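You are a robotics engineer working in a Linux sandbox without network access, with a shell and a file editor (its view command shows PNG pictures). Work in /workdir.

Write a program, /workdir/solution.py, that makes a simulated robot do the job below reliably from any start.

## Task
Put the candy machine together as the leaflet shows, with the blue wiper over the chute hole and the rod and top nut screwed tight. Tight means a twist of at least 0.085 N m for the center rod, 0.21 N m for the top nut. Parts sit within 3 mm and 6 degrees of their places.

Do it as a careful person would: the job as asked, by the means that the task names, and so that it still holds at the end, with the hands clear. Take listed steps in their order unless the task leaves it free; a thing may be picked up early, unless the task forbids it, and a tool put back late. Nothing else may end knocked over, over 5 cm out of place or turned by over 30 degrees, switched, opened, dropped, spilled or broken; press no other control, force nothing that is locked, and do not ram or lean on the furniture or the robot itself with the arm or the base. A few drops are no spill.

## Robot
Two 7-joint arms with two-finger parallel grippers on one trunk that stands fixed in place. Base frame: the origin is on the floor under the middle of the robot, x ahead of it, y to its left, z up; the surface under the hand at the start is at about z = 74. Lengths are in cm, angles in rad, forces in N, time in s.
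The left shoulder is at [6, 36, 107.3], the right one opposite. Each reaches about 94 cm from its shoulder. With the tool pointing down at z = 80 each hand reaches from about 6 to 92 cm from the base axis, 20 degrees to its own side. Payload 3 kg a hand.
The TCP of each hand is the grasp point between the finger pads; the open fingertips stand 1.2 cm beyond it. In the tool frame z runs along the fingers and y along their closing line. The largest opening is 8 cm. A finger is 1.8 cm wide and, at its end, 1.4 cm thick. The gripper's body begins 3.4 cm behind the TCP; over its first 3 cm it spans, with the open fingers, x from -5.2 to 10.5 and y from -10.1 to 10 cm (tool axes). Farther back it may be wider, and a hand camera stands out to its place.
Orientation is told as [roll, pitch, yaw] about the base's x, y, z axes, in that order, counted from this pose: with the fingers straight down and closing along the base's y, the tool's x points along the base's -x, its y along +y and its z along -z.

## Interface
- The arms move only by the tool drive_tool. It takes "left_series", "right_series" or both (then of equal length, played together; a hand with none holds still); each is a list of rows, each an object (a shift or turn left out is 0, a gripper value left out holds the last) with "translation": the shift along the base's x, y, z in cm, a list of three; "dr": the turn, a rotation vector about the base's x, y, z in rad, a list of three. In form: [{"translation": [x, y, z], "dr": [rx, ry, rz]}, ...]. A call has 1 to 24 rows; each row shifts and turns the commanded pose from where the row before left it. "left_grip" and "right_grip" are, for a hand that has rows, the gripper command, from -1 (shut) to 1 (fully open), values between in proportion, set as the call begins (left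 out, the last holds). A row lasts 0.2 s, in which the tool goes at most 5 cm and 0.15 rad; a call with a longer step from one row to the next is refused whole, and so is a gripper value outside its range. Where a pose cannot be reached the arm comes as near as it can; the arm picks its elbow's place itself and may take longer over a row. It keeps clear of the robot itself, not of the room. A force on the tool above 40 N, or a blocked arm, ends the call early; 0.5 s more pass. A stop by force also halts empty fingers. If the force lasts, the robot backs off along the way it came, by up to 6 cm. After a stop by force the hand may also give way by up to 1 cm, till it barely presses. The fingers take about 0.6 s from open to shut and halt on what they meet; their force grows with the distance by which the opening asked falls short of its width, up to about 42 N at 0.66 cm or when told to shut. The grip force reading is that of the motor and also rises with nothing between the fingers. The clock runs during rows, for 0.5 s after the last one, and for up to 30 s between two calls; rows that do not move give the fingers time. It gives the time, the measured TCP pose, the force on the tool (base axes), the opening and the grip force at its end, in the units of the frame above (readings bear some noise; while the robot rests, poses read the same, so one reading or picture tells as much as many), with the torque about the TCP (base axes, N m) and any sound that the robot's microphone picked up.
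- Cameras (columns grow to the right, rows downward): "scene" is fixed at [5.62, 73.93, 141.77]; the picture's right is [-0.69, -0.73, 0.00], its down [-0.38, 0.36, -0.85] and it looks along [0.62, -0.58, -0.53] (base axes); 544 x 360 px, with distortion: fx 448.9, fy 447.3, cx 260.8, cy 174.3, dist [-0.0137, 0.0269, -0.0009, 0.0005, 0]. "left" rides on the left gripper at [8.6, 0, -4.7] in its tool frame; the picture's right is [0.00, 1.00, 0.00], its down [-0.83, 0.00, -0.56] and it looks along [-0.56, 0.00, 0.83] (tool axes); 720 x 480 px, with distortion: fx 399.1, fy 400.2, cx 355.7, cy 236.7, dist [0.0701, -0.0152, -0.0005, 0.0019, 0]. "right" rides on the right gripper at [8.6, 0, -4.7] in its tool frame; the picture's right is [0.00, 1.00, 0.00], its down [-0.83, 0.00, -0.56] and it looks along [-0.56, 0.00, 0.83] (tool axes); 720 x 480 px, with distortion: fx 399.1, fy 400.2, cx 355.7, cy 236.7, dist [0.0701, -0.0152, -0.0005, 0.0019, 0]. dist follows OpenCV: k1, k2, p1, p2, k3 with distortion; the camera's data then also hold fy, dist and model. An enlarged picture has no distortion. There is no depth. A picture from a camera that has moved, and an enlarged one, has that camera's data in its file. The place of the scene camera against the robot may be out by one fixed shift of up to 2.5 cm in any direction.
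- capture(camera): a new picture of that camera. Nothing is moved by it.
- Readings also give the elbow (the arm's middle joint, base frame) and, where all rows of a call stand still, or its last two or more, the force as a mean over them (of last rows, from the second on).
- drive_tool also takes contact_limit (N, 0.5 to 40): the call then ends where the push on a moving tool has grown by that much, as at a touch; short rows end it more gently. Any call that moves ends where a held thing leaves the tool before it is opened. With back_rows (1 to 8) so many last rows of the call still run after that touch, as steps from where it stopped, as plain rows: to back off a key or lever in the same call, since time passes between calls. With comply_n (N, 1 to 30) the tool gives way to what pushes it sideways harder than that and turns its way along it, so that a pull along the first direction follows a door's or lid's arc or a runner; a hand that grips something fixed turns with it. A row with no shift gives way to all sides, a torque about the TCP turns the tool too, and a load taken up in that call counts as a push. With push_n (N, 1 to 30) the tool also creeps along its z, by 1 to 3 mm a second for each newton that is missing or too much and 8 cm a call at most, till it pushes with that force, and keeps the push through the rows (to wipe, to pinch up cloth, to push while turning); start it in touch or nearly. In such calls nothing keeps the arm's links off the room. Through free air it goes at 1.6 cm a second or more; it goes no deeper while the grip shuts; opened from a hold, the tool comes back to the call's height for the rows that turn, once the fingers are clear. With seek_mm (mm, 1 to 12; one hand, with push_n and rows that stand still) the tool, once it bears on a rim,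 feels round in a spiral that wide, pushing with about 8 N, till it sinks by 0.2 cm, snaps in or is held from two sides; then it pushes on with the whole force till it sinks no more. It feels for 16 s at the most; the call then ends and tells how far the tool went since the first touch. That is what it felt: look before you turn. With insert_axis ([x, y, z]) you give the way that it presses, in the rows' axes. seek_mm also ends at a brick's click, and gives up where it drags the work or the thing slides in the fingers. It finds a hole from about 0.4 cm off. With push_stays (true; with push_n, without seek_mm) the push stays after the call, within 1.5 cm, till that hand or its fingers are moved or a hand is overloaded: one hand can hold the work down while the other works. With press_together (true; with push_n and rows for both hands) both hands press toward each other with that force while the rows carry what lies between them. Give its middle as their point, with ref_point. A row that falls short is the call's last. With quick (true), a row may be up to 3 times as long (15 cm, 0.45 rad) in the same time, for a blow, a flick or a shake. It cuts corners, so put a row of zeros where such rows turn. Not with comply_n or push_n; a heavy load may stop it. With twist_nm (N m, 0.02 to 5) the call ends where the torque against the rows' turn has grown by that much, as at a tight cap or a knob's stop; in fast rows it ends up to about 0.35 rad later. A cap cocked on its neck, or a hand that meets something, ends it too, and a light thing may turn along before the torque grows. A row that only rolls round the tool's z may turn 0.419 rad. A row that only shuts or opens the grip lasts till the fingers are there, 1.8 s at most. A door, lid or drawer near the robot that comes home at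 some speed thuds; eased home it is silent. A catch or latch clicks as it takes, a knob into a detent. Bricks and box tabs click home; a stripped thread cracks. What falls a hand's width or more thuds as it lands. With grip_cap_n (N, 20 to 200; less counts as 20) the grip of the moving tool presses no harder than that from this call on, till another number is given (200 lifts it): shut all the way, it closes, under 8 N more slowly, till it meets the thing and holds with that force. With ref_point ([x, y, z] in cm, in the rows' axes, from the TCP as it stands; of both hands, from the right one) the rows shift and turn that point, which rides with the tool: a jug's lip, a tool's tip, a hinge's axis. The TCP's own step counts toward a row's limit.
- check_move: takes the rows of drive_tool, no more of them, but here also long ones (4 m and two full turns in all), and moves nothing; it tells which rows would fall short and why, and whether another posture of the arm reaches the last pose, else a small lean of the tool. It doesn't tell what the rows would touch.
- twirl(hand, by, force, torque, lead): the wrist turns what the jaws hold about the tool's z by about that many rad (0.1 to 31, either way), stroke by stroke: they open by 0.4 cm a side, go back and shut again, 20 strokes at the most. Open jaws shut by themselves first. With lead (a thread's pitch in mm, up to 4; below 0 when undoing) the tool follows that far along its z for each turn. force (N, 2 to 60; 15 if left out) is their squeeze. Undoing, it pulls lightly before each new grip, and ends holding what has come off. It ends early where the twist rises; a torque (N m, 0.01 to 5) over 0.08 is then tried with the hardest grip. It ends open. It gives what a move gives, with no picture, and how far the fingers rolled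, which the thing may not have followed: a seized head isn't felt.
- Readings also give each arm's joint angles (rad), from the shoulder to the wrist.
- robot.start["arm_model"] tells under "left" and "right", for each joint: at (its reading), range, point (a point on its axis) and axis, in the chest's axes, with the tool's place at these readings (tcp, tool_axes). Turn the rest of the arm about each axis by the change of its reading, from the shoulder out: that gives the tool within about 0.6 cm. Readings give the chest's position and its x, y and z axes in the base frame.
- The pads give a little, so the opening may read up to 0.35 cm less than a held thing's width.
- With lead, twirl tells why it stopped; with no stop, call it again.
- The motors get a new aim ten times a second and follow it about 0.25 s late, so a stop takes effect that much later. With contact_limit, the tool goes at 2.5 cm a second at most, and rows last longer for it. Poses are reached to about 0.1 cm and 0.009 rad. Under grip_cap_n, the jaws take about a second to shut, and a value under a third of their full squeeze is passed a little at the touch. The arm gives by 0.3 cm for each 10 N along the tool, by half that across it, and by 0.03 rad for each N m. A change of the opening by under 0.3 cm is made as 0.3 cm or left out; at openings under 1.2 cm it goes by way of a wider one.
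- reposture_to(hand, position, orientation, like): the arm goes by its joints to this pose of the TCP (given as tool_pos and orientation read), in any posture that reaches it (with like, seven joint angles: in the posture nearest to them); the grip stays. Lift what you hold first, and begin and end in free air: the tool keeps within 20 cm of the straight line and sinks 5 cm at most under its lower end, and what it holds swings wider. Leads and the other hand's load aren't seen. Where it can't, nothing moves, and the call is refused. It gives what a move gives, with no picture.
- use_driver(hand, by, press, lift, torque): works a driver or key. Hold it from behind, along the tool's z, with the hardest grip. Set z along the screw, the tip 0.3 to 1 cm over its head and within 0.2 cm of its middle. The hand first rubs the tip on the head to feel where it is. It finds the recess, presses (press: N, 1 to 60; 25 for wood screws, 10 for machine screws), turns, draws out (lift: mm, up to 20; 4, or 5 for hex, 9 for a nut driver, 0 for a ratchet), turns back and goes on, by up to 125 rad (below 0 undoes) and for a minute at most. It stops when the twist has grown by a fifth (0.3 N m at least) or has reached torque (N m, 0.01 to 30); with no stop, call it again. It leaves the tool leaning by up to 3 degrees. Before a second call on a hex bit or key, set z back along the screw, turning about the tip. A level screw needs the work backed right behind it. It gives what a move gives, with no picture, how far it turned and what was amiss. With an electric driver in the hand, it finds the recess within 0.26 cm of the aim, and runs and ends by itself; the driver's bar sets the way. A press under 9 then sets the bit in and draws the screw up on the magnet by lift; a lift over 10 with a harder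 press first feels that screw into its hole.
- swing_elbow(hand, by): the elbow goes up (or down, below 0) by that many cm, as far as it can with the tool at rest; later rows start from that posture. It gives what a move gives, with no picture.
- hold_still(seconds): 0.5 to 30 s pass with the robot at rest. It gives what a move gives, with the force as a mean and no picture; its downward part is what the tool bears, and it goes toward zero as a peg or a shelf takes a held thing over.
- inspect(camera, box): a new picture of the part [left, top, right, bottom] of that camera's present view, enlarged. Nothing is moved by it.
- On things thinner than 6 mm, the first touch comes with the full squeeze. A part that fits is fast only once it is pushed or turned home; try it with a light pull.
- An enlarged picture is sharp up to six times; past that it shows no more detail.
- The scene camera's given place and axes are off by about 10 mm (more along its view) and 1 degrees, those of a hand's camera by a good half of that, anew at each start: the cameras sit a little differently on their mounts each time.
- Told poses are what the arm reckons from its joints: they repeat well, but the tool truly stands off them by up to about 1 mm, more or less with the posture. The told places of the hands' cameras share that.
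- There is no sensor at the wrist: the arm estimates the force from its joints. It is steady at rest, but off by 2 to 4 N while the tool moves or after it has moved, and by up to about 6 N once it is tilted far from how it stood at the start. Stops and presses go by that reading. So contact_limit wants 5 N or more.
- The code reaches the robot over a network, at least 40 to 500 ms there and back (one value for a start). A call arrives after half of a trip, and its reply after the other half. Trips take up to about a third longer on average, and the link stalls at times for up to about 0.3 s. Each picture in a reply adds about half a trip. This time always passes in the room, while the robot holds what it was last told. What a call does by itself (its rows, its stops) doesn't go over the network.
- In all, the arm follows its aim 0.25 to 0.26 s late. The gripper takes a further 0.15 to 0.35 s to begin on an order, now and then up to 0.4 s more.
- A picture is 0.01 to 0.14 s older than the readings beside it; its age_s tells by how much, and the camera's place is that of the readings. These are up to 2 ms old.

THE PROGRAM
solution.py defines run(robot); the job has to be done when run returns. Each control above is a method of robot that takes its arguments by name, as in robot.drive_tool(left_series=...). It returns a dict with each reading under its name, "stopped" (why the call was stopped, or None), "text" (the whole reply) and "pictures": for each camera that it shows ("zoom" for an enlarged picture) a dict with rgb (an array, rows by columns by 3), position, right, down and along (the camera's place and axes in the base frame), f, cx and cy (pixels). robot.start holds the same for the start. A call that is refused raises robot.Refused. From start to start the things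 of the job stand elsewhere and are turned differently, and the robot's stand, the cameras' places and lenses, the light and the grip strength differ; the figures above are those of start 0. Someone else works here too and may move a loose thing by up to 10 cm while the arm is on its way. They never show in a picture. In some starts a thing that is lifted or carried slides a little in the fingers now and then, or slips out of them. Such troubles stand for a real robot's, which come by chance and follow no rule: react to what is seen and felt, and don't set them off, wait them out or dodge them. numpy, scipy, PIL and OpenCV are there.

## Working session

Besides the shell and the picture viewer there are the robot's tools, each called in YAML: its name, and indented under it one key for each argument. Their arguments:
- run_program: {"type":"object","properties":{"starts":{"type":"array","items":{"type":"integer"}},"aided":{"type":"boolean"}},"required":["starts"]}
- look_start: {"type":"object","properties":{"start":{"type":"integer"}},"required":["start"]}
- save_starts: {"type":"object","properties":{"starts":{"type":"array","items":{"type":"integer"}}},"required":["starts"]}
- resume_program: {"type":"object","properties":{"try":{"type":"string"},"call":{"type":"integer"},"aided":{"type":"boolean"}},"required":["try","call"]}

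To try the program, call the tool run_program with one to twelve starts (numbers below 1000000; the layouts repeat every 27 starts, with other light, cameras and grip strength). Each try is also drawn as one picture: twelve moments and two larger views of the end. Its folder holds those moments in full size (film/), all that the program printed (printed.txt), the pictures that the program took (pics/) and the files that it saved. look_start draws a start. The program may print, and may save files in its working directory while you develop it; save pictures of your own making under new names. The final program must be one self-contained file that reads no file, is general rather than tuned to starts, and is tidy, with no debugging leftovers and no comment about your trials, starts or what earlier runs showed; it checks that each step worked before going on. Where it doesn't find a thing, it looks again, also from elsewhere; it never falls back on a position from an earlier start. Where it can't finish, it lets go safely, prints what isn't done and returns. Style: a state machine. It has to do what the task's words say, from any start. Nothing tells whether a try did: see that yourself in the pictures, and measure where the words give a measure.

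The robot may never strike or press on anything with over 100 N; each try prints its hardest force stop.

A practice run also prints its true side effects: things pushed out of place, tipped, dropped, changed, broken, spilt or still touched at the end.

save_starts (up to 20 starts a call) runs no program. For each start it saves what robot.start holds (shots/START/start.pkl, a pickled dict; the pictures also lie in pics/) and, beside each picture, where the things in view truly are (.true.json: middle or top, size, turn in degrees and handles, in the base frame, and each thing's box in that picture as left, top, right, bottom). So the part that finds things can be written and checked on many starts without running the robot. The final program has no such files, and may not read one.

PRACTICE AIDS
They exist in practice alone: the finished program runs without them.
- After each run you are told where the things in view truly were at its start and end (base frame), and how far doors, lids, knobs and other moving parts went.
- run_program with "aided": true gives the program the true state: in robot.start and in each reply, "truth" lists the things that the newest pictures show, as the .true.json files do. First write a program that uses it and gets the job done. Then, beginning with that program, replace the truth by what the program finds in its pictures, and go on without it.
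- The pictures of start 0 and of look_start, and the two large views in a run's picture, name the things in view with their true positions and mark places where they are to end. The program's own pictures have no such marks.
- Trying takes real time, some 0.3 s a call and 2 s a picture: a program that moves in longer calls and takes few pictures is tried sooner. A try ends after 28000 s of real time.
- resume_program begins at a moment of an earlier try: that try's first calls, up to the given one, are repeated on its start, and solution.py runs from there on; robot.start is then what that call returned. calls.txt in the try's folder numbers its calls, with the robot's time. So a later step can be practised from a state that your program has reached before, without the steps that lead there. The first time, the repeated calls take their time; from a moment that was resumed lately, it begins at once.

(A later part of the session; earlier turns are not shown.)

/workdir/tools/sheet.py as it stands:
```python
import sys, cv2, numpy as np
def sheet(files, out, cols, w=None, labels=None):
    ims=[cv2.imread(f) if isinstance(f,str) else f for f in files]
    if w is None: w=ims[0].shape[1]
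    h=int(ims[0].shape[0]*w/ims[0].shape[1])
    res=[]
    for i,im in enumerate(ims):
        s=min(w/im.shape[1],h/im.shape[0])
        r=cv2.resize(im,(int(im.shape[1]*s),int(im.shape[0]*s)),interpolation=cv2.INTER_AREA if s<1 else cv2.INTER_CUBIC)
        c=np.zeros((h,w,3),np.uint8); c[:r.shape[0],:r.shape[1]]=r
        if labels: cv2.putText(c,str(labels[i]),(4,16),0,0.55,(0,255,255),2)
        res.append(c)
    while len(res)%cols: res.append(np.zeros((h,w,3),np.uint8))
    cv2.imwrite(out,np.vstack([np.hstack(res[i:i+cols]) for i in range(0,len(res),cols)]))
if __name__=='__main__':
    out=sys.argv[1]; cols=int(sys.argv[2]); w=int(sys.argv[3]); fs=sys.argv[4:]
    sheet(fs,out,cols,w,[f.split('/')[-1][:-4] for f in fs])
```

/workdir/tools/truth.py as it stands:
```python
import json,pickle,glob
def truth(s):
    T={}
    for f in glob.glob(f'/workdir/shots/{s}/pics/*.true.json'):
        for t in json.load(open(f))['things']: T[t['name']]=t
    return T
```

```bash
cd /workdir; cat src/d_hand.py src/e_room.py
```

```text
# ---------------------------------------------------------------- the hands

DOWN = np.diag([-1.0, 1.0, -1.0])
CAMERA_SLANT = rad(34.25)
NOMINAL_MOUNT = pose([8.56, 0, -4.69], turn([0, -CAMERA_SLANT, 0]) @ turn(UP * np.pi / 2))
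PICTURE = np.array([720, 480])
WIDEST = 8.0
UPPER_ARM, FOREARM, FOREARM_KINK = 32.65, 39.27, rad(12.1)
WRIST_BACK, WRIST_ASIDE, WRIST_RANGE = 20.7, 8.8, rad(162)


def tool_pose(position, yaw=0.0, pitch=0.0):
    """The fingers point down; pitch leans the wrist away from the camera's side."""
    return pose(position, turn(UP * yaw) @ turn([0, pitch, 0]) @ DOWN)


def lean_and_yaw(T):
    """A tool's orientation as a turn about the upright, then a lean about a level axis."""
    lean = turn_onto(-UP, T[:3, 2])
    return turn_of(lean), bearing(-(lean.T @ T[:3, 0]))


class Hand:
    """One arm with its gripper and its camera."""

    def __init__(self, robot, side):
        self.robot, self.side = robot, side
        start = robot.start
        self.shoulder = np.add(start['chest position'], start['arm_model'][side]['point'][0])
        self.middle_yaw = rad(-45 if side == 'left' else 45)
        self.mount = NOMINAL_MOUNT
        self.lens = {key: start['pictures'][side][key] for key in ('f', 'cx', 'cy')}
        self.note(start)
        self.pose = self.measured

    def note(self, reply):
        side = self.side
        rotation = Rotation.from_euler('xyz', reply[side + '_orientation']).as_matrix()
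        self.measured = pose(reply[side + '_tool_pos'], rotation @ DOWN)
        self.width = reply[side + '_width']
        self.force = np.array(reply[side + '_force'])
        self.torque = np.array(reply[side + '_wrist_torque'])
        self.joints = np.array(reply[side + '_joint angles'])
        self.elbow = np.array(reply[side + '_elbow'])
        self.reply = reply
        return reply

    def own_move(self, control, **options):
        """Runs a control that chooses the tool's way by itself."""
        reply = self.note(getattr(self.robot, control)(hand=self.side, **options))
        self.pose = self.measured
        return reply

    def rows(self, path):
        return [{'translation': (b[:3, 3] - a[:3, 3]).tolist(), 'dr': turn_of(b @ inverse(a)).tolist()}
                for a, b in itertools.pairwise([self.pose, *path])]

    def drive(self, path, **options):
        """Goes through the poses, a row each. Tells why it was stopped, if it was."""
        for first in range(0, len(path), 24):
            piece = path[first:first + 24]
            reply = self.note(self.robot.drive_tool(**{self.side + '_series': self.rows(piece)}, **options))
            self.pose = self.measured if reply['stopped'] else piece[-1]
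            if reply['stopped']:
                return reply['stopped']
        return None

    def posture(self, poses):
        """With the elbow up: reach to spare, the wrist's bend, and its turn from the middle of its range."""
        z = poses[..., :3, 2]
        flange = poses[..., :3, 3] - WRIST_BACK * z - self.shoulder
        forearm = unit(flange)
        for _ in range(3):
            ahead = forearm + 0.35 * unit(flange)
            outward = unit(ahead - dot(ahead, z)[..., None] * z)
            wrist = flange - WRIST_ASIDE * outward
            reach = norm(wrist, axis=-1)
            cosine = (FOREARM ** 2 + reach ** 2 - UPPER_ARM ** 2) / (2 * FOREARM * reach)
            dip = np.arccos(np.clip(cosine, -1, 1)) - np.arcsin(wrist[..., 2] / reach) + FOREARM_KINK
            forearm = np.cos(dip)[..., None] * unit(wrist * [1, 1, 0]) - np.sin(dip)[..., None] * UP
        bend = np.arctan2(dot(forearm, outward), dot(forearm, z))
        yaw = np.arctan2(dot(outward, -poses[..., :3, 1]), dot(outward, -poses[..., :3, 0]))
        return UPPER_ARM + FOREARM - reach, bend, wrap(yaw - self.middle_yaw)

    def ease(self, poses):
        """How far inside the arm's limits the poses lie, in about cm."""
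        spare, bend, yaw = self.posture(poses)
        return np.min([spare, 1.6 + 4 * bend, 12 * (WRIST_RANGE - abs(yaw))], 0)

    def way(self, start, end, step=4.0, turn_step=0.13):
        """Poses on a straight line, turning the way round that the wrist allows."""
        (lean0, yaw0), (lean1, yaw1) = lean_and_yaw(start), lean_and_yaw(end)
        swing = wrap(bearing(end[:3, 3] - self.shoulder) - bearing(start[:3, 3] - self.shoulder))
        yaw = self.posture(end)[2] - self.posture(start)[2] + swing
        yaw += wrap(yaw1 - yaw0 - yaw)
        shift = end[:3, 3] - start[:3, 3]
        count = int(np.ceil(max(norm(shift) / step, np.hypot(abs(yaw), 1.3 * norm(lean1 - lean0)) / turn_step, 0.5)))
        return [pose(start[:3, 3] + share * shift,
                     turn(lean0 + share * (lean1 - lean0)) @ turn(UP * (yaw0 + share * yaw)) @ DOWN)
                for share in np.arange(1, count + 1) / count]

    def move(self, target, step=4.0, **options):
        return self.drive(self.way(self.pose, target, step), **options)

    def shift(self, by, step=4.0, **options):
        return self.move(pose(by) @ self.pose, step, **options)

    def settle(self, target, tolerance=0.03):
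        """Works against the joints' friction till the tool stands at the target."""
        self.move(target, 0.5)
        for _ in range(6):
            error = target[:3, 3] - self.measured[:3, 3]
            if norm(error[:2]) < tolerance and abs(error[2]) < 3 * tolerance:
                return
            self.shift(np.clip(0.6 * error, -0.2, 0.2))

    def set_width(self, width, **options):
        command = float(np.clip(2 * width / WIDEST - 1, -1, 1))
        self.drive([self.pose], **{self.side + '_grip': command}, **options)

    def rest(self, seconds=0.5):
        self.note(self.robot.hold_still(seconds=seconds))

    def picture(self, box=None):
        if box is None:
            return self.robot.capture(camera=self.side)['pictures'][self.side]
        return self.robot.inspect(camera=self.side, box=[int(edge) for edge in box])['pictures']['zoom']

    def look(self, point=None, size=None, screens=()):
        """A view of everything, or an enlarged one of about size cm round a point."""
        self.rest()
        box = None
        if point is not None:
            x, y, z = apply(inverse(self.measured @ self.mount), point)
            f = self.lens['f'] / max(z, 1.0)
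            half = np.clip(f * size / 2, 40, 240) * PICTURE / PICTURE[1]
            centre = np.clip([self.lens['cx'] + f * x, self.lens['cy'] + f * y], half, PICTURE - half)
            box = np.r_[centre - half, centre + half]
        return View(self.picture(box), self.measured @ self.mount, [(fingers_shape(self.width), self.measured), *screens])

    def can_follow(self, corners):
        """Asks the robot whether the tool can go through these poses."""
        path = [T for a, b in itertools.pairwise([self.pose, *corners]) for T in self.way(a, b, 20, 0.5)]
        return 'fall short' not in self.robot.check_move(**{self.side + '_series': self.rows(path[:24])})['text']

    def follow(self, corners):
        path = []
        for a, b in itertools.pairwise([self.pose, *corners]):
            if not np.allclose(a, b):
                path += self.way(a, b) + [b]
        return self.drive(path)

    def elbow_swing(self):
        """The angle by which the elbow is off its highest place."""
        axis = unit(apply(self.measured, -WRIST_BACK * UP) - self.shoulder)
        return abs(np.arcsin(unit(np.cross(axis, self.elbow - self.shoulder)) @ UP))

    def calibrate(self):
        """Finds how the camera sits on the hand from the finger pads in its pictures."""
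        shapes, views = [], []
        for width, boxes in ((8, [(70, 340, 280, 480), (440, 340, 650, 480)]), (1.2, [(255, 340, 465, 480)]),
                             (4, [(200, 280, 520, 480)])):
            self.set_width(width)
            self.rest()
            for box in boxes:
                shapes.append(pads_shape(self.width))
                views.append(View(self.picture(box), NOMINAL_MOUNT))
        rough = search(shapes[-1], np.eye(4), views[-1:], [1.6, 1.2, 1.8, 0.005, 0.005, 0.005], 20000, grain=0.5)
        fit = refine(shapes, rough.pose, views, (0.1, 0.06, 0.04, 0.02, 0.02), (2, 2, 2, 0.1, 0.1, 0.1))
        self.mount = inverse(fit.pose) @ NOMINAL_MOUNT
        return fit.support


# ---------------------------------------------------------------- the parts and the room that things take up

class Solid:
    """A box, or with two half sizes a cylinder, that tells how far points are from it."""

    def __init__(self, T, half, corners, rounding=0.0):
        self.into, self.half, self.rounding = inverse(T), np.array(half) - rounding, rounding
        self.corners = apply(T, corners)

    def distance(self, points):
        local = abs(apply(self.into, points))
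        if len(self.half) == 2:
            local = np.stack([np.hypot(local[..., 0], local[..., 1]), local[..., 2]], -1)
        beyond = local - self.half
        return norm(np.maximum(beyond, 0), axis=-1) + np.minimum(beyond.max(-1), 0) - self.rounding


def drum(T, radius, z0, z1, rounding=0.0):
    half = (z1 - z0) / 2
    corners = [hoop(radius - rounding * (1 - np.cos(a)), side * (half - rounding * (1 - np.sin(a))), 0.5)
               for side in (-1, 1) for a in (0, 0.5, 1)]
    return Solid(T @ lift(z0 + half), (radius, half), np.concatenate(corners), rounding)


def block(T, x0, x1, y0, y1, z0, z1):
    low, high = np.array([x0, y0, z0]), np.array([x1, y1, z1])
    half = (high - low) / 2
    return Solid(T @ pose(low + half), half, half * list(itertools.product((-1, 1), repeat=3)))


def grid(x0, x1, y0, y1, z0, z1, spacing=1.4):
    """Points on the faces of a box."""
    axes = [np.linspace(a, b, int(np.ceil(abs(b - a) / spacing)) + 1) for a, b in ((x0, x1), (y0, y1), (z0, z1))]
    points = np.array(list(itertools.product(*axes)))
    return points[(np.isclose(points, [x0, y0, z0]) | np.isclose(points, [x1, y1, z1])).any(1)]


def hoop(radius, z, spacing=1.5):
    corners = polygon(radius, max(6, int(2 * np.pi * radius / spacing)))
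    return np.c_[corners, np.full(len(corners), z)]


HAND_BODY = np.concatenate([
    grid(-2, 2, -9.8, 9.8, -3.4, -3.4), grid(-2.7, 2.7, -10.3, 10.3, -6.5, -6.5, 1.8),
    grid(-3.2, 3.2, -10.3, 10.3, -10.5, -10.5, 3.3), grid(-5.2, -3, -1.7, 1.7, -8, -4.1, 2.0),
    [(x, y, z) for x, z in ((9.6, -4.6), (10.9, -6.4), (8.7, -8), (7.3, -6), (5, -7.5)) for y in (-1.3, 1.3)],
    grid(-3.2, 3.2, -9, -9, -15, -11, 3.3),
    hoop(4.5, -11, 2.5), hoop(4.6, -16, 3), hoop(5.5, -21, 3), hoop(5.5, -27, 3)])


def finger_points(width):
    one = np.concatenate([grid(-0.87, 0.87, 0, 1.4, 1.22, 1.22, 0.9), grid(-1, 1, 1.5, 1.5, -0.5, -0.5),
                          grid(-1.05, 1.05, 2.6, 2.6, -2.4, -2.4)]) + [0, width / 2, 0]
    return np.r_[one, one * [1, -1, 1]]


Patch = namedtuple('Patch', 'colour radius centre')
Grip = namedtuple('Grip', 'width z force')


@dataclass(eq=False)
class Part:
    """What is known of a part beforehand, and where it was last seen.

    patch: the spot of colour that it shows. drums: the room that it takes up.
    seat: its place in the machine's frame. turns: how many like positions it has
    in a full turn, 0 if it is round. above: the height from which it is lowered.
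    gates: the heights at which a close fit begins.
    """
    name: str
    shape: Shape
    patch: Patch
    drums: list
    grip: Grip
    seat: np.ndarray
    turns: int
    above: float
    gates: tuple
    pose: np.ndarray = None
    placed: bool = False

    def solids(self):
        return [drum(self.pose, *size) for size in self.drums]

    def points(self):
        return np.concatenate([hoop(radius, z) for radius, z0, z1, *_ in self.drums
                               for z in np.linspace(max(z0, 0), z1, int((z1 - z0) / 3) + 2)])

    def middle(self):
        return apply(self.pose, self.shape.middle)

    def size(self):
        return max(2 * self.shape.radius, self.shape.height)


def list_parts():
    """The parts in the leaflet's order."""
    steel = (-0.17, 0.39, 0.0)
    return [
        Part('gear', gear_shape(), Patch((-0.12, 0.33, -1.35), 2.3, (0, 0, 0.9)), [(2.45, 0, 0.8), (1.3, 0, 2.8)],
             Grip(2.2, 3.1, 40), lift(7.0), 6, 14.0, (SQUARE_Z,)),
        Part('wheel', wheel_shape(), Patch(steel, 4.3, (0, 0, 1.1)), [(4.4, 0, 1.1), (1.86, 0, 2.4)],
             Grip(3.7, 2.7, 40), lift(7.8), 6, 14.0, (9.8,)),
        Part('wiper', wiper_shape(), Patch((-0.82, 0.92, -0.47), 2.6, (2.2, 0, 0.4)), [(4.4, 0, 0.25), (1.3, 0, 1.7)],
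             Grip(2.6, 1.9, 40), lift(10.2), 1, 14.0, (SQUARE_Z,)),
        Part('rod', rod_shape(), Patch(steel, 0.5, (0, 0, 9.3)), [(0.7, 0, 8.6), (0.3, 0, 10.9)],
             Grip(1.4, 7.9, 40), lift(SQUARE_Z), 0, 14.0, (POST_Z,)),
        Part('globe', globe_shape(), Patch((-0.12, 0.23, 0.0), 6.3, (0, 0, 5)), [(6.6, -1.3, 10.1, 5.6), (2.7, 9, 11.15)],
             Grip(5.4, 11.3, 25), lift(LEDGE_Z), 0, 24.0, (RIM_Z,)),
        Part('lid', lid_shape(), Patch((0.84, 0.29, -1.0), 2.8, (0, 0, 1.3)), [(2.9, 0, 1.6)],
             Grip(5.8, 1.8, 25), lift(20.1), 0, 23.7, (22.8, 20.7)),
        Part('nut', nut_shape(), Patch(steel, 1.3, (0, 0, 1.4)), [(1.4, 0, 2.3)],
             Grip(2.8, 1.85, 40), lift(21.7), 0, 23.7, (22.8,)),
        Part('dish', dish_shape(), Patch(steel, 2.6, (0, 0, 1.7)), [(2.7, 0, 2.0)],
             Grip(5.4, 2.3, 20), pose([SEAT_X, 0, 0.95]), 0, 3.0, (1.3,))]


BOARD_Z = 0.9
AMPLE = 3.0


def carried(poses, points):
    return points @ np.swapaxes(poses[..., :3, :3], -1, -2) + poses[..., None, :3, 3]


class Room:
    """Where the machine, the leaflet and the parts are."""

    def __init__(self):
        self.machine = None
        self.leaflet = []
        self.parts = list_parts()
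        self.extras = []

    @property
    def table(self):
        return self.machine[2, 3]

    def part(self, name):
        return next(part for part in self.parts if part.name == name)

    def put_leaflet(self, T, half_width):
        leaning = T @ pose(rotation=turn([0, -LEAFLET_LEAN, 0]))
        self.leaflet = [block(leaning, -1.5, 0.1, -half_width, half_width, 0, 30.3),
                        block(T, -15.5, -7, -half_width, half_width, 0, 12), block(T, -7, -3, -half_width, half_width, 0, 5)]

    def solids(self, without=None):
        T = self.machine
        solids = [drum(T, 6.0, 0, 6.5), drum(T, 5.75, 0, RIM_Z), drum(T, 0.5, 0, POST_Z),
                  block(T, 0, 12.8, -3.4, 3.4, 0, 1.3), block(T, 0, 6.45, -1.7, 1.7, 0, 5.5),
                  block(T, -3, 3, 0, 7.8, 1, 7.2), *self.leaflet, *self.extras]
        for part in self.parts:
            if part is not without and part.pose is not None:
                solids += part.solids()
        return solids

    def clearance(self, poses, points, without=None, floor=BOARD_Z):
        """For each pose, how far the points that ride with it stay from everything."""
        world = carried(poses, points)
        least = np.minimum(world[..., 2].min(-1) - self.table - floor, AMPLE)
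        centres, extent = world.mean(-2), norm(points - points.mean(0), axis=1).max()
        for solid in self.solids(without):
            near = solid.distance(centres) < extent + AMPLE
            least[near] = np.minimum(least[near], solid.distance(world[near]).min(-1))
        return least

    def screens(self, without=None):
        """What may hide a thing from a camera."""
        return [(MACHINE, self.machine)] + [(part.shape, part.pose) for part in self.parts
                                            if part is not without and part.pose is not None]
```

```bash
cd /workdir; cat src/f_plan.py src/g_find.py src/h_crew.py
```

```text
# ---------------------------------------------------------------- planning

YAWS = rad(np.arange(0, 360, 15))
PITCHES = rad(np.arange(-50, 51, 10))
STANDOFF = 6.0
CARRY_Z = 13.5

Grasp = namedtuple('Grasp', 'cost hand tool')


def penalty(value, least, enough):
    """Nothing from enough on, 1 at least, and endless below that."""
    return np.where(value < least, np.inf, (np.maximum(enough - value, 0) / (enough - least)) ** 2)


def shifted(poses, by):
    poses = np.array(poses)
    poses[..., :3, 3] += by
    return poses


def way_out(poses):
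    """The most upward direction in which open fingers slide off a thing."""
    closing = poses[..., :3, 1]
    return unit(UP - closing[..., 2:] * closing)


def arm_cost(hand, poses):
    """Grows near the arm's limits, and as the wrist straightens, which makes the elbow wander."""
    return penalty(hand.ease(poses), 0.8, 3.5) + (np.maximum(0.6 - hand.posture(poses)[1], 0) / 0.2) ** 2


def lane_cost(hand, room, tools, out, heights, without=None):
    """The cost of tool poses that are also taken at some heights along a direction."""
    lane = np.array([shifted(tools, height * out) for height in heights])
    cost = arm_cost(hand, lane).max(0)
    fair = np.isfinite(cost)
    cost[fair] += 2 * penalty(room.clearance(lane[:, fair], HAND_BODY, without).min(0), 0.35, 1.8)
    return cost


def pick_cost(hand, room, part, tools):
    cost = lane_cost(hand, room, tools, way_out(tools), (0, 3, STANDOFF), part)
    fair = np.isfinite(cost)
    tools = tools[fair]
    fingers = room.clearance(tools, finger_points(opening_for(part)), part, BOARD_Z - 0.2)
    own = np.min([solid.distance(carried(tools, HAND_BODY)).min(-1) for solid in part.solids()], 0)
    cost[fair] += penalty(fingers, 0.25, 0.5) + penalty(own, 0.25, 0.6)
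    return cost


def place_cost(hand, room, part, holds):
    """The cost of tool poses, given in the part's frame, with the part in its seat."""
    tools = room.machine @ part.seat @ holds
    rise = part.above - part.seat[2, 3]
    cost = lane_cost(hand, room, tools, UP, (0, rise / 2, max(rise, STANDOFF)), part)
    slant = np.arccos(-(tools @ NOMINAL_MOUNT)[..., 2, 2])
    return cost + (np.maximum(slant - rad(40), 0) / rad(30)) ** 2


def seatings(part):
    """The turns about its axis at which a part may be seated, as indices into YAWS."""
    return np.arange(0, len(YAWS), len(YAWS) // (part.turns or len(YAWS)))


def opening_for(part):
    return min(part.grip.width + 1.8, WIDEST)


def plan_grasps(hands, room, part):
    """Grasps that suit both where the part lies and its seat, best first."""
    grasps = []
    for hand, higher in itertools.product(hands, (0.0, 0.3, 0.6)):
        if higher and (part.grip.z > 3 or any(grasp.cost < 3 * higher for grasp in grasps)):
            continue
        holds = np.array([[tool_pose(UP * (part.grip.z + higher), yaw, pitch) for pitch in PITCHES] for yaw in YAWS])
        seated = place_cost(hand, room, part, holds)
        cost = np.min([np.roll(seated, -k, 0) for k in seatings(part)], 0) + (PITCHES / rad(30)) ** 2 + 3 * higher
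        if part.name == 'gear':
            cost[abs(wrap(YAWS, np.pi / 3)) > 0.01] = np.inf
        fair = np.isfinite(cost)
        tools = part.pose @ holds[fair]
        cost = cost[fair] + pick_cost(hand, room, part, tools) + 0.1 * abs(hand.posture(tools)[2])
        grasps += [Grasp(c, hand, tool) for c, tool in zip(cost, tools) if np.isfinite(c)]
    return sorted(grasps, key=lambda grasp: grasp.cost)


def plan_route(hand, room, target, load=None):
    """Legs of a way to the target that keeps clear of everything, or None."""
    start = hand.pose
    points = np.r_[HAND_BODY, finger_points(hand.width)]
    if load is not None:
        points = np.r_[points, apply(inverse(hand.measured) @ load.pose, load.points())]
    ends = np.array([start, target])
    lowest = carried(ends, points)[..., 2].min(1)
    far = norm((target - start)[:2, 3]) > 15
    needed = np.maximum(room.table + CARRY_Z - lowest, 0) * far
    end_clearance, end_ease = room.clearance(ends, points, load), hand.ease(ends)
    for rise, pull in sorted(itertools.product((None, 0, 4, 8, 12, 17, 23), (0, 5, 11, 20)),
                             key=lambda way: (-3 if way[0] is None else way[0]) + 1.5 * way[1]):
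        heights = ends[:, 2, 3] + needed
        if rise is not None:
            heights[:] = heights.max() + rise
        inward = unit((hand.shoulder - ends[:, :3, 3]) * [1, 1, 0])
        corners = [start, *shifted(ends, pull * inward + (heights - ends[:, 2, 3])[:, None] * UP), target]
        path = np.array([T for a, b in itertools.pairwise(corners) for T in hand.way(a, b, 1.5, 0.15)])
        gone = norm(path[:, None, :3, 3] - ends[:, :3, 3], axis=-1)
        if (hand.ease(path) < min(0.8, end_ease.min() - 0.1)).any():
            continue
        wanted = np.minimum((end_clearance - 0.25 + 0.15 * gone).min(1), 2.0)
        if (room.clearance(path, points, load) >= wanted).all():
            return corners[1:]
    return None


def plan_views(hands, room, point, distance, slant, unlike=(), part=None):
    """Tool poses whose camera looks at a point, best first; for a part, with nothing in the way.

    slant is the wanted angle of the sight from straight down; unlike holds camera
    places that the new one should differ from.
    """
    slants = rad(np.arange(0, 71, 10))
    found = []
    for hand in hands:
        tools = np.array([[tool_pose((0, 0, 0), yaw, CAMERA_SLANT - s) for s in slants] for yaw in YAWS])
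        cameras = tools @ hand.mount
        back = -cameras[..., :3, 2]
        tools = shifted(tools, point + distance * back - cameras[..., :3, 3])
        cost = 2 * arm_cost(hand, tools) + ((slants - slant) / rad(20)) ** 2
        cost += 0.25 * abs(hand.posture(tools)[2] - hand.posture(hand.pose)[2])
        cost += 0.01 * norm(tools[..., :3, 3] - hand.pose[:3, 3], axis=-1)
        for eye in unlike:
            cost += 3 * penalty(norm(back - unit(eye - point), axis=-1), 0.2, 0.7)
        fair = np.isfinite(cost)
        tools, back, cost = tools[fair], back[fair], cost[fair]
        cost += penalty(room.clearance(tools, np.r_[HAND_BODY, finger_points(hand.width)]), 1.8, 3.0)
        if part is not None:
            sight = point + back[:, None] * np.linspace(3, distance, 14)[:, None]
            cost += 3 * penalty(np.min([solid.distance(sight).min(1) for solid in room.solids(part)], 0), 0, 2.5)
        found += [Grasp(c, hand, tool) for c, tool in zip(cost, tools) if np.isfinite(c)]
    return sorted(found, key=lambda view: view.cost)


# ---------------------------------------------------------------- finding things by their colour

CELL = 0.25


class Chart:
    """A level grid in some frame, onto which views are laid as if all lay at one height."""

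    def __init__(self, frame, x0, x1, y0, y1):
        self.frame = frame
        x, y = np.meshgrid(np.arange(x0, x1, CELL), np.arange(y0, y1, CELL), indexing='ij')
        self.cells = np.stack([x, y, 0 * x], -1)

    def laid(self, view, layer, height):
        """A layer of the view's size as it lies on the grid."""
        pixels = view.project(apply(self.frame @ lift(height), self.cells)).astype(np.float32)
        return cv2.remap(layer.astype(np.float32), pixels, None, cv2.INTER_LINEAR)


def ring_mean(values, inner, outer):
    reach = int(outer / CELL) + 1
    distance = CELL * np.hypot(*np.mgrid[-reach:reach + 1, -reach:reach + 1])
    kernel = ((distance >= inner) & (distance <= outer)).astype(np.float32)
    return cv2.filter2D(values, -1, kernel / kernel.sum(), borderType=cv2.BORDER_CONSTANT)


def machine_guesses(view, table):
    """Poses of the machine that the red in a view suggests."""
    chart = Chart(lift(table), 15, 105, -85, 85)
    red = np.clip((view.tones[..., 0] - 0.3) / 0.3, 0, 1) * view.free()
    layers = [chart.laid(view, red, z) for z in (0.6, 4.5, 9)]
    score = sum(ring_mean(layer, 0, 5.6) for layer in layers) / 3
    if score.max() < 0.5:
        return []
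    centre = chart.cells.reshape(-1, 3)[score.argmax()] + table * UP
    tongue = ring_mean(layers[0], 0, 3.0)
    yaws = bearing(view.eye - centre) + rad(np.arange(-110, 111, 2))
    cells = np.round(((centre + SEAT_X * np.array([heading(yaw) for yaw in yaws])) - chart.cells[0, 0]) / CELL)
    red = tongue[tuple(np.clip(cells[:, :2].astype(int), 0, np.array(tongue.shape) - 1).T)]
    return [pose(centre) @ spin(yaws[np.convolve(red, np.hanning(15), 'same').argmax()])]


def unlike_wood(view):
    return ((view.tones / [0.08, 0.13, 0.5]) ** 2).sum(-1)


def tinted(view, colour):
    """For each pixel, how much more it is like a colour than like wood."""
    colour = np.array(colour)
    off = (((view.tones - colour) / (0.25 * abs(colour) + [0.1, 0.1, 0.4])) ** 2).sum(-1)
    return 1 / (1 + np.exp(np.minimum(off - np.minimum(unlike_wood(view), 7), 30)))


def patches(room, views, part, radius, height, count=4):
    """Scores and places, best first, of patches of the part's colour and size on wood."""
    chart = Chart(room.machine, -24, 24, -60, 66)
    hulls = [solid.corners for solid in room.solids(part)]
    total, weight = 0.0, 0.25
    for view in views:
        free, tint = view.free(hulls), tinted(view, part.patch.colour)
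        layers = (tint * free, np.maximum(tint, 0.7 * (unlike_wood(view) > 7)) * free, free)
        tint, alien, free = (chart.laid(view, layer, height) for layer in layers)
        seen = ring_mean(free, 0, radius)
        score = ring_mean(tint, 0, radius) / np.maximum(seen, 0.3)
        for inner, outer, share in ((radius + 0.5, radius + 1.7, 0.8), (radius + 1.7, radius + 5, 0.4)):
            score -= share * ring_mean(alien, inner, outer) / np.maximum(ring_mean(free, inner, outer), 0.3)
        total, weight = total + seen * score, weight + seen
    score, found = total / weight, []
    while len(found) < count and score.max() > 0.05:
        best = chart.cells.reshape(-1, 3)[score.argmax()]
        found.append((float(score.max()), apply(room.machine, best + height * UP)))
        score[norm(chart.cells - best, axis=-1) < radius + 2] = 0
    return found


def resting(room, part, point, tilt, yaw):
    """The pose of a part that lies so turned with its patch over a point."""
    T = spin(yaw) @ pose(rotation=turn([0, tilt, 0]))
    shift = point - apply(T, part.patch.centre)
    shift[2] = room.table + BOARD_Z / 2 - apply(T, part.points())[:, 2].min()
    return pose(shift) @ T


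def recognise(room, part, point, views):
    """The best fit of a part round a patch: lying flat, leaning, or upside down."""
    yaws = np.arange(12) * np.pi / 6 if part.turns == 1 else [0.0]
    spin_spread = np.pi / len(yaws) / part.turns if part.turns else 0.001
    tries = [(0, 0.02), (0, 0.2 if part.size() > 10 else 0.45)]
    if part.size() < 10:
        tries.append((np.pi, 0.4))
    fits = []
    for tilt, lean in tries:
        guesses = [resting(room, part, point, tilt, yaw) for yaw in yaws]
        fit = search_among(part.shape, guesses, views, (0.9, 0.9, 0.6, lean, lean, spin_spread), 4000)
        fits.append(refine(part.shape, fit.pose, views, (0.15, 0.08)))
    self_dbg.append(fits)
    return best_fit(fits)


self_dbg=[]
# ---------------------------------------------------------------- moving and looking about

class Trouble(Exception):
    """A step did not work out."""


TABLE_GUESS = 74.0


class Crew:
    """Both hands in the room: takes them from place to place and lets them look."""

    def __init__(self, robot):
        self.robot = robot
        self.hands = [Hand(robot, 'left'), Hand(robot, 'right')]
        self.room = Room()

    def home(self, hand, yaw=rad(25)):
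        side = np.sign(hand.shoulder[1])
        return tool_pose(hand.shoulder + [35, -2 * side, 5], -side * yaw, 0.2)

    def park(self, hand):
        if norm((hand.pose - self.home(hand))[:3, 3]) > 1:
            self.go(hand, self.home(hand))

    def go(self, hand, target, load=None):
        """Takes a hand to a pose by a free way; tells whether there was one."""
        corners = plan_route(hand, self.room, target, load)
        if corners is None or not hand.can_follow(corners):
            return False
        stopped = hand.follow(corners)
        if stopped:
            raise Trouble(f'the {hand.side} hand was stopped on its way: {stopped}')
        if hand.elbow_swing() > rad(20) and hand.posture(target)[1] > 0.5:
            hand.own_move('swing_elbow', by=20)
            hand.move(target)
        return True

    def take_turn(self, hand):
        for other in self.hands:
            if other is not hand:
                self.park(other)

    def go_to_best(self, options, load=None):
        """Goes to the first of the planned tool poses that can be reached."""
        for option in options[:12]:
            self.take_turn(option.hand)
            if self.go(option.hand, option.tool, load):
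                return option
        raise Trouble('no way leads to the next place')

    def face(self, point, distance, slant, unlike=(), part=None, hands=None):
        """Brings a camera to look at a point and gives its hand."""
        return self.go_to_best(plan_views(hands or self.hands, self.room, point, distance, slant, unlike, part)).hand

    def put_machine(self, T):
        self.room.machine = pose(T[:3, 3]) @ spin(bearing(T[:3, 0]))
        self.room.put_leaflet(self.room.machine @ pose([-9, 0, 0]), 40)

    def find_machine(self):
        for yaw, hand in itertools.product(rad([25, -15, 60, -50]), self.hands):
            hand.move(self.home(hand, yaw))
            for guess in machine_guesses(hand.look(), TABLE_GUESS):
                if self.measure_machine(guess):
                    return
                self.park(hand)
        raise Trouble('the base is nowhere to be seen')

    def measure_machine(self, guess):
        self.put_machine(guess)
        hand = self.face(apply(guess, [2, 0, 6]), 36, rad(30))
        guess = (machine_guesses(hand.look(), TABLE_GUESS) or [guess])[0]
        views = [hand.look(apply(guess, [2, 0, 6]), 24)]
        fit = search(MACHINE, guess, views, (2, 2, 2, 0.02, 0.02, 0.2), 8000, grain=1.5)
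        if fit.support < 0.45:
            return False
        self.put_machine(fit.pose)
        middle = apply(fit.pose, [2, 0, 7])
        views.append(self.face(middle, 24, rad(30), [views[0].eye], hands=[hand]).look(middle, 20))
        fit = refine(MACHINE, self.room.machine, views, (0.5, 0.3, 0.15, 0.08), (2, 2, 2, 0.002, 0.002, 0.2))
        self.put_machine(fit.pose)
        self.dbg=fit
        return fit.support > 0.5

    def sweep(self, sides, ahead=3.0):
        """Wide views of the table at these places beside the machine."""
        return [self.face(apply(self.room.machine, [ahead, side, 0]), 38, rad(20)).look(screens=self.room.screens()[:1])
                for side in sides]

    def find_leaflet(self, views):
        T = self.room.machine
        fit = search(leaflet_shape(), T @ pose([-10.5, 0, 0]), views, (2, 15, 0.1, 0.002, 0.002, 0.1), 8000,
                     grain=2.5, axes=T[:3, :3])
        if fit.support > 0.45:
            self.room.put_leaflet(pose([*fit.pose[:2, 3], T[2, 3]]) @ spin(bearing(fit.pose[:3, 0])), LEAFLET_HALF + 0.3)
        return fit

    def close_views(self, part, point, count):
        """Enlarged views of a place from several sides."""
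        views = []
        for _ in range(count):
            hand = self.face(point, 22 + part.size(), rad(30), [view.eye for view in views], part)
            views.append(hand.look(point, part.size() + 3.5, self.room.screens(part)))
        return views

    def find_part(self, part, wide_views):
        """Looks closely at the likely patches; tells whether one of them was the part."""
        for _, point in patches(self.room, wide_views, part, part.patch.radius, part.patch.centre[2] + 0.7):
            part.pose = resting(self.room, part, point, 0, 0)
            views = self.close_views(part, part.middle(), 2)
            fit = recognise(self.room, part, point, views)
            self.dbg=(fit,views,point)
            part.pose = fit.pose
            if fit.support > 0.5:
                return True
        part.pose = None
        return False
```

```bash
cd /workdir; cat exp/common.py exp/e3.py tools/dev.py tools/build.sh; for s in 2 14 20; do echo == $s; ls runs/010_start$s; cat runs/010_start$s/log.txt; done
```

```text
import pickle, time
np.set_printoptions(precision=3,suppress=True,linewidth=200)
_n=[0]
def keep(name,view,items=(),gamma=0.7):
    im=(255*(view.rgb[:,:,::-1]/255.)**gamma).astype(np.uint8).copy()
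    for k,(shape,T) in enumerate(items):
        for u,v in view.project(apply(T,view.sight(shape,T).points)): cv2.circle(im,(int(u*16),int(v*16)),20,[(0,255,0),(255,0,255),(255,255,0),(0,255,255)][k%4],-1,cv2.LINE_AA,4)
    _n[0]+=1
    cv2.imwrite(f'k{_n[0]:03d}_{name}.jpg',im)
def dump(name,view,**more):
    pickle.dump(dict(rgb=view.rgb,f=view.f,cx=view.centre[0],cy=view.centre[1],camera=view.camera,**more),open(name+'.pkl','wb'))
def show(T): return f"{T[:3,3].round(3)} lean {np.degrees(lean_of(T)):.2f}@{np.degrees(bearing(T[:3,2])):.0f} yaw {np.degrees(bearing(T[:3,0])):.1f}"
def aimed(hand,X,dist,yaw,slant):
    R=tool_pose([0,0,0],yaw,CAMERA_SLANT-slant); C=R@hand.mount
    return pose(np.array(X)-dist*C[:3,2]-C[:3,3])@R
def begin(robot):
    c=Crew(robot)
    for h in c.hands:
        h.move(shifted(h.pose,UP*max(0,110-h.pose[2,3]))); h.move(c.home(h))
        s=h.calibrate(); h.set_width(8)
        if s<0.85: print(h.side,'cal',s,h.mount[:3,3])
    c.find_machine(); print('machine',show(c.dbg.pose),round(c.dbg.support,2))
    return c
import sys
def run(robot):
    c=begin(robot); M=c.room.machine; log=open('log.txt','w')
    V=c.sweep([40,16,-16,-40])
    for k,v in enumerate(V): dump(f's{k}',v,tool=v.screens[0][1],width=8.0,machine=M)
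    f=c.find_leaflet(V); print('leaflet',show(inverse(M)@f.pose),f.support,file=log); pickle.dump(f.pose,open('leaflet.pkl','wb'))
    for name in ['wiper','lid','gear','wheel','dish','globe','nut','rod']:
        p=c.room.part(name); P=patches(c.room,V,p,p.patch.radius,p.patch.centre[2]+0.7)
        p.pose=resting(c.room,p,P[0][1],0,0); print(name,[round(s,2) for s,_ in P],file=log)
    for name in ['globe','lid','dish','wheel','gear','wiper','nut','rod']:
        p=c.room.part(name); t=time.process_time(); ok=c.find_part(p,V); fit,views,point=c.dbg
        print(name,ok,apply(fit.pose,p.shape.middle).round(2),show(fit.pose),[round(f.support,2) for f in self_dbg[-1]],round(time.process_time()-t,1),file=log)
        for k,v in enumerate(views): dump(f'{name}{k}',v,tool=v.screens[0][1],width=8.0,machine=M,point=point,fit=fit.pose); keep(name,v,[(p.shape,fit.pose)])
    log.close()
import glob, pickle, sys, time
sys.path.insert(0,'/workdir/tools')
for _f in sorted(glob.glob('/workdir/src/*.py')): exec(compile(open(_f).read(),_f,'exec'))
from sheet import sheet
np.set_printoptions(precision=3,suppress=True,linewidth=200)
def load(f): return pickle.load(open(f,'rb'))
def draw(view,items,gamma=0.7):
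    im=(255*(view.rgb[:,:,::-1]/255.)**gamma).astype(np.uint8).copy()
    for k,(shape,T) in enumerate(items):
        for u,v in view.project(apply(T,view.sight(shape,T).points)): cv2.circle(im,(int(u*16),int(v*16)),22,[(0,255,0),(255,0,255),(255,255,0),(0,255,255)][k%4],-1,cv2.LINE_AA,4)
    return im
def shapefit(make,p0,groups,reaches=(0.3,0.15,0.08,0.05,0.04),fixed=(),slack=(0.1,0.002),poseprior=(1,1,1,1,1,1),verbose=True):
    """groups: list of [T, [views], (extra args)]; each view gets its own small slack"""
    names=[k for k in p0 if k not in fixed]; p=dict(p0)
    Ts=[g[0].copy() for g in groups]; V=[(gi,v) for gi,g in enumerate(groups) for v in g[1]]
    D=[np.zeros(6) for _ in V]
    from scipy.spatial import cKDTree
    for reach in reaches:
        mk=lambda q,v:(make(q,v.width) if hasattr(v,'width') and make.__code__.co_argcount>1 else make(q))
        M=[]; cache={}
        for vi,(gi,v) in enumerate(V):
            key=getattr(v,'width',0) if make.__code__.co_argcount>1 else 0
            if key not in cache: cache[key]=(mk(p,v),[mk({**p,k:p[k]+1e-4},v) for k in names])
            sh,ds=cache[key]
            T=nudged(Ts[gi],D[vi],sh.middle); s=v.sight(sh,T)
            if not len(s.points): continue
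            eye=apply(inverse(T),v.eye); allp=sh.edges(eye)[0]; idx=cKDTree(allp).query(s.points)[1]
            dP=[]
            for d in ds:
                q=d.edges(eye)[0]
                dP.append((q[idx]-allp[idx])/1e-4 if len(q)==len(allp) else (q[cKDTree(q).query(s.points)[1]]-s.points)/1e-4*0)
            W=apply(T,s.points); px,n=picture_normals(v,W,s.tangents@T[:3,:3].T)
            span=max(3,reach*v.scale(apply(T,sh.middle))); off,st=v.edges_near(px,n,span)
            sl=np.stack([((v.project(W+1e-3*d)-px)*n).sum(1) for d in np.eye(3)],1)/1e-3
            Jp=np.c_[sl,np.cross(W-apply(T,sh.middle),sl)]
            J=np.zeros((len(W),len(names)+6*len(Ts)+6*len(V)))
            for i in range(len(names)): J[:,i]=(dP[i]@T[:3,:3].T*sl).sum(1)
            o=len(names); J[:,o+6*gi:o+6*gi+6]=Jp; o+=6*len(Ts); J[:,o+6*vi:o+6*vi+6]=Jp
            M.append((J,off,st,span))
        x=np.zeros(M[0][0].shape[1])
        pr=np.r_[np.full(len(names),1/0.3),np.tile(1/np.array(poseprior,float),len(Ts)),np.tile(np.r_[[1/slack[0]]*3,[1/slack[1]]*3]*3,len(V))]
        x0=np.r_[np.zeros(len(x)-6*len(V)),-np.concatenate(D)]
        for w in (0.7,0.5,0.35,0.25,0.18,0.18):
            A=[np.diag(pr)];b=[pr*x0]
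            for J,off,st,span in M:
                g=off-(J@x)[:,None]; ww=st/(1+(g/(w*span))**2)**2; k=np.arange(len(g)),ww.argmax(1); ww=np.sqrt(ww[k])/(w*span)
                A.append(J*ww[:,None]); b.append(off[k]*ww)
            A=np.concatenate(A); x=np.linalg.lstsq(A,np.concatenate(b),rcond=None)[0]
        for i,k in enumerate(names): p[k]+=x[i]
        o=len(names)
        for gi in range(len(Ts)): Ts[gi]=nudged(Ts[gi],x[o+6*gi:o+6*gi+6],sh.middle)
        o+=6*len(Ts)
        for vi in range(len(V)): D[vi]=D[vi]+x[o+6*vi:o+6*vi+6]
    sd=np.sqrt(np.diag(np.linalg.inv(A.T@A)))
    if verbose: print(' '.join(f'{k}={p[k]:.3f}({sd[i]:.3f})' for i,k in enumerate(names)))
    return p,Ts,[(v,mk(p,v),nudged(Ts[gi],D[vi],sh.middle)) for vi,(gi,v) in enumerate(V)],np.array(D)
MOUNT0=NOMINAL_MOUNT
from truth import truth
NAMES=dict(gear='drive gear',wheel='portion wheel',wiper='wiper',rod='center rod',globe='globe',lid='globe lid',nut='top nut',dish='catch dish')
class FakeRobot:
    def __init__(s,n): s.start=load(f'/workdir/shots/{n}/start.pkl')
def true_room(n):
    T=truth(n); room=Room()
    b=T.get('candy machine base',dict(centre=[75.8,5.2,80.5],yaw=-90)); yaw=rad(b['yaw']-90)
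    room.machine=pose(np.r_[b['centre'][:2],74]-3.2*heading(yaw))@spin(yaw)
    room.put_leaflet(room.machine@pose([-10.3,0,0]),28)
    for p in room.parts:
        t=T[NAMES[p.name]]; p.pose=pose(np.array(t['centre'])-p.shape.middle)@spin(rad(t['yaw']))
        if p.name=='wiper': p.pose=p.pose@spin(-np.pi/2)@pose([-1.55,0,0])
    return room
def sview(f):
    d=load(f); v=View(d,d['camera'],[(fingers_shape(d['width']),d['tool']),(MACHINE,d['machine'])]); v.d=d
    v.filled=cv2.morphologyEx((v.rgb.sum(-1)>0).astype(np.float32),cv2.MORPH_CLOSE,np.ones((5,5),np.uint8)); return v
#!/bin/bash
# build.sh [experiment.py] : solution.py from src (without z_*.py if an experiment is given)
cd /workdir
if [ -n "$1" ]; then cat $(ls src/*.py) exp/common.py "$1" > solution.py; else cat src/*.py > solution.py; fi
python -m py_compile solution.py && wc -l solution.py
== 2
calls.txt
dish0.pkl
dish1.pkl
film
film.png
gear0.pkl
gear1.pkl
globe0.pkl
globe1.pkl
k001_globe.jpg
k002_globe.jpg
k003_lid.jpg
k004_lid.jpg
k005_dish.jpg
k006_dish.jpg
k007_wheel.jpg
k008_wheel.jpg
k009_gear.jpg
k010_gear.jpg
k011_wiper.jpg
k012_wiper.jpg
k013_nut.jpg
k014_nut.jpg
k015_rod.jpg
k016_rod.jpg
leaflet.pkl
lid0.pkl
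lid1.pkl
log.txt
nut0.pkl
nut1.pkl
pics
printed.txt
rod0.pkl
rod1.pkl
s0.pkl
s1.pkl
s2.pkl
s3.pkl
solution.py
wheel0.pkl
wheel1.pkl
wiper0.pkl
wiper1.pkl
leaflet [-11.537  -1.795  -0.248] lean 0.24@-75 yaw 1.9 0.7016503641823018
wiper [0.72, 0.22, 0.11]
lid [0.87, 0.25, 0.12, 0.1]
gear [0.83, 0.58, 0.42, 0.39]
wheel [0.38, 0.32, 0.31, 0.31]
dish [0.7, 0.39, 0.35, 0.32]
globe [0.72, 0.33, 0.23, 0.22]
nut [0.52, 0.5, 0.43, 0.41]
rod [0.8, 0.63, 0.59, 0.58]
globe True [76.21 49.16 80.36] [76.222 49.155 74.781] lean 0.14@163 yaw 0.2 [0.64, 0.64] 4.0
lid True [75.66 28.71 75.58] [75.674 28.715 74.778] lean 1.19@-165 yaw -3.4 [0.8, 0.8, 0.59] 2.6
dish True [61.57 30.93 75.81] [61.573 30.928 74.806] lean 0.10@-80 yaw 11.2 [0.79, 0.78, 0.47] 2.5
wheel False [84.33 66.9  75.35] [83.857 67.189 76.411] lean 152.22@-31 yaw 166.4 [0.15, 0.14, 0.15] 15.4
gear True [ 81.39 -18.22  75.98] [ 81.043 -18.215  74.628] lean 14.30@-0 yaw -19.4 [0.49, 0.91, 0.41] 3.5
wiper True [ 68.13 -25.7   75.72] [ 68.119 -25.699  74.871] lean 0.56@-22 yaw -109.0 [0.91, 0.9, 0.6] 7.0
nut True [84.25 -1.62 75.13] [84.229 -1.622 76.252] lean 179.07@5 yaw 177.4 [0.66, 0.61, 0.87] 2.4
rod True [ 74.78 -27.47  80.29] [ 74.799 -27.481  74.839] lean 0.25@149 yaw 0.3 [0.8, 0.8] 1.7
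== 14
calls.txt
film
film.png
globe0.pkl
globe1.pkl
k001_globe.jpg
k002_globe.jpg
k003_lid.jpg
k004_lid.jpg
leaflet.pkl
lid0.pkl
lid1.pkl
log.txt
pics
printed.txt
s0.pkl
s1.pkl
s2.pkl
s3.pkl
solution.py
leaflet [-11.051  -0.816   0.029] lean 0.10@141 yaw 0.6 0.754701436719402
wiper [0.66, 0.22, 0.13, 0.09]
lid [0.87, 0.35, 0.19, 0.13]
gear [0.82, 0.55, 0.47, 0.4]
wheel [0.39, 0.37, 0.35, 0.31]
dish [0.67, 0.49, 0.39, 0.35]
globe [0.71, 0.29, 0.23, 0.23]
nut [0.78, 0.49, 0.43, 0.4]
rod [0.81, 0.52, 0.52, 0.5]
globe True [72.89 49.79 80.31] [72.896 49.774 74.732] lean 0.17@106 yaw 0.1 [0.67, 0.58] 3.8
lid True [74.45 25.69 75.57] [74.449 25.692 74.771] lean 0.51@-60 yaw -2.3 [0.87, 0.87, 0.47] 2.6
== 20
calls.txt
film
film.png
globe0.pkl
globe1.pkl
k001_globe.jpg
k002_globe.jpg
k003_lid.jpg
k004_lid.jpg
leaflet.pkl
lid0.pkl
lid1.pkl
log.txt
pics
printed.txt
s0.pkl
s1.pkl
s2.pkl
s3.pkl
solution.py
leaflet [-11.104   0.6     0.043] lean 0.04@7 yaw -1.1 0.8411874360870512
wiper [0.66, 0.28, 0.12, 0.1]
lid [0.8, 0.28, 0.09, 0.09]
gear [0.72, 0.68, 0.49, 0.43]
wheel [0.72, 0.36, 0.32, 0.29]
dish [0.5, 0.42, 0.42, 0.37]
globe [0.55, 0.34, 0.28, 0.27]
nut [0.78, 0.48, 0.46, 0.38]
rod [0.79, 0.58, 0.53, 0.49]
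globe True [62.76 39.28 80.46] [62.748 39.292 74.882] lean 0.17@-30 yaw -0.5 [0.72, 0.72] 3.8
lid True [81.21 35.43 75.32] [81.011 35.444 74.551] lean 14.74@-4 yaw 11.8 [0.51, 0.94, 0.7] 2.8
```

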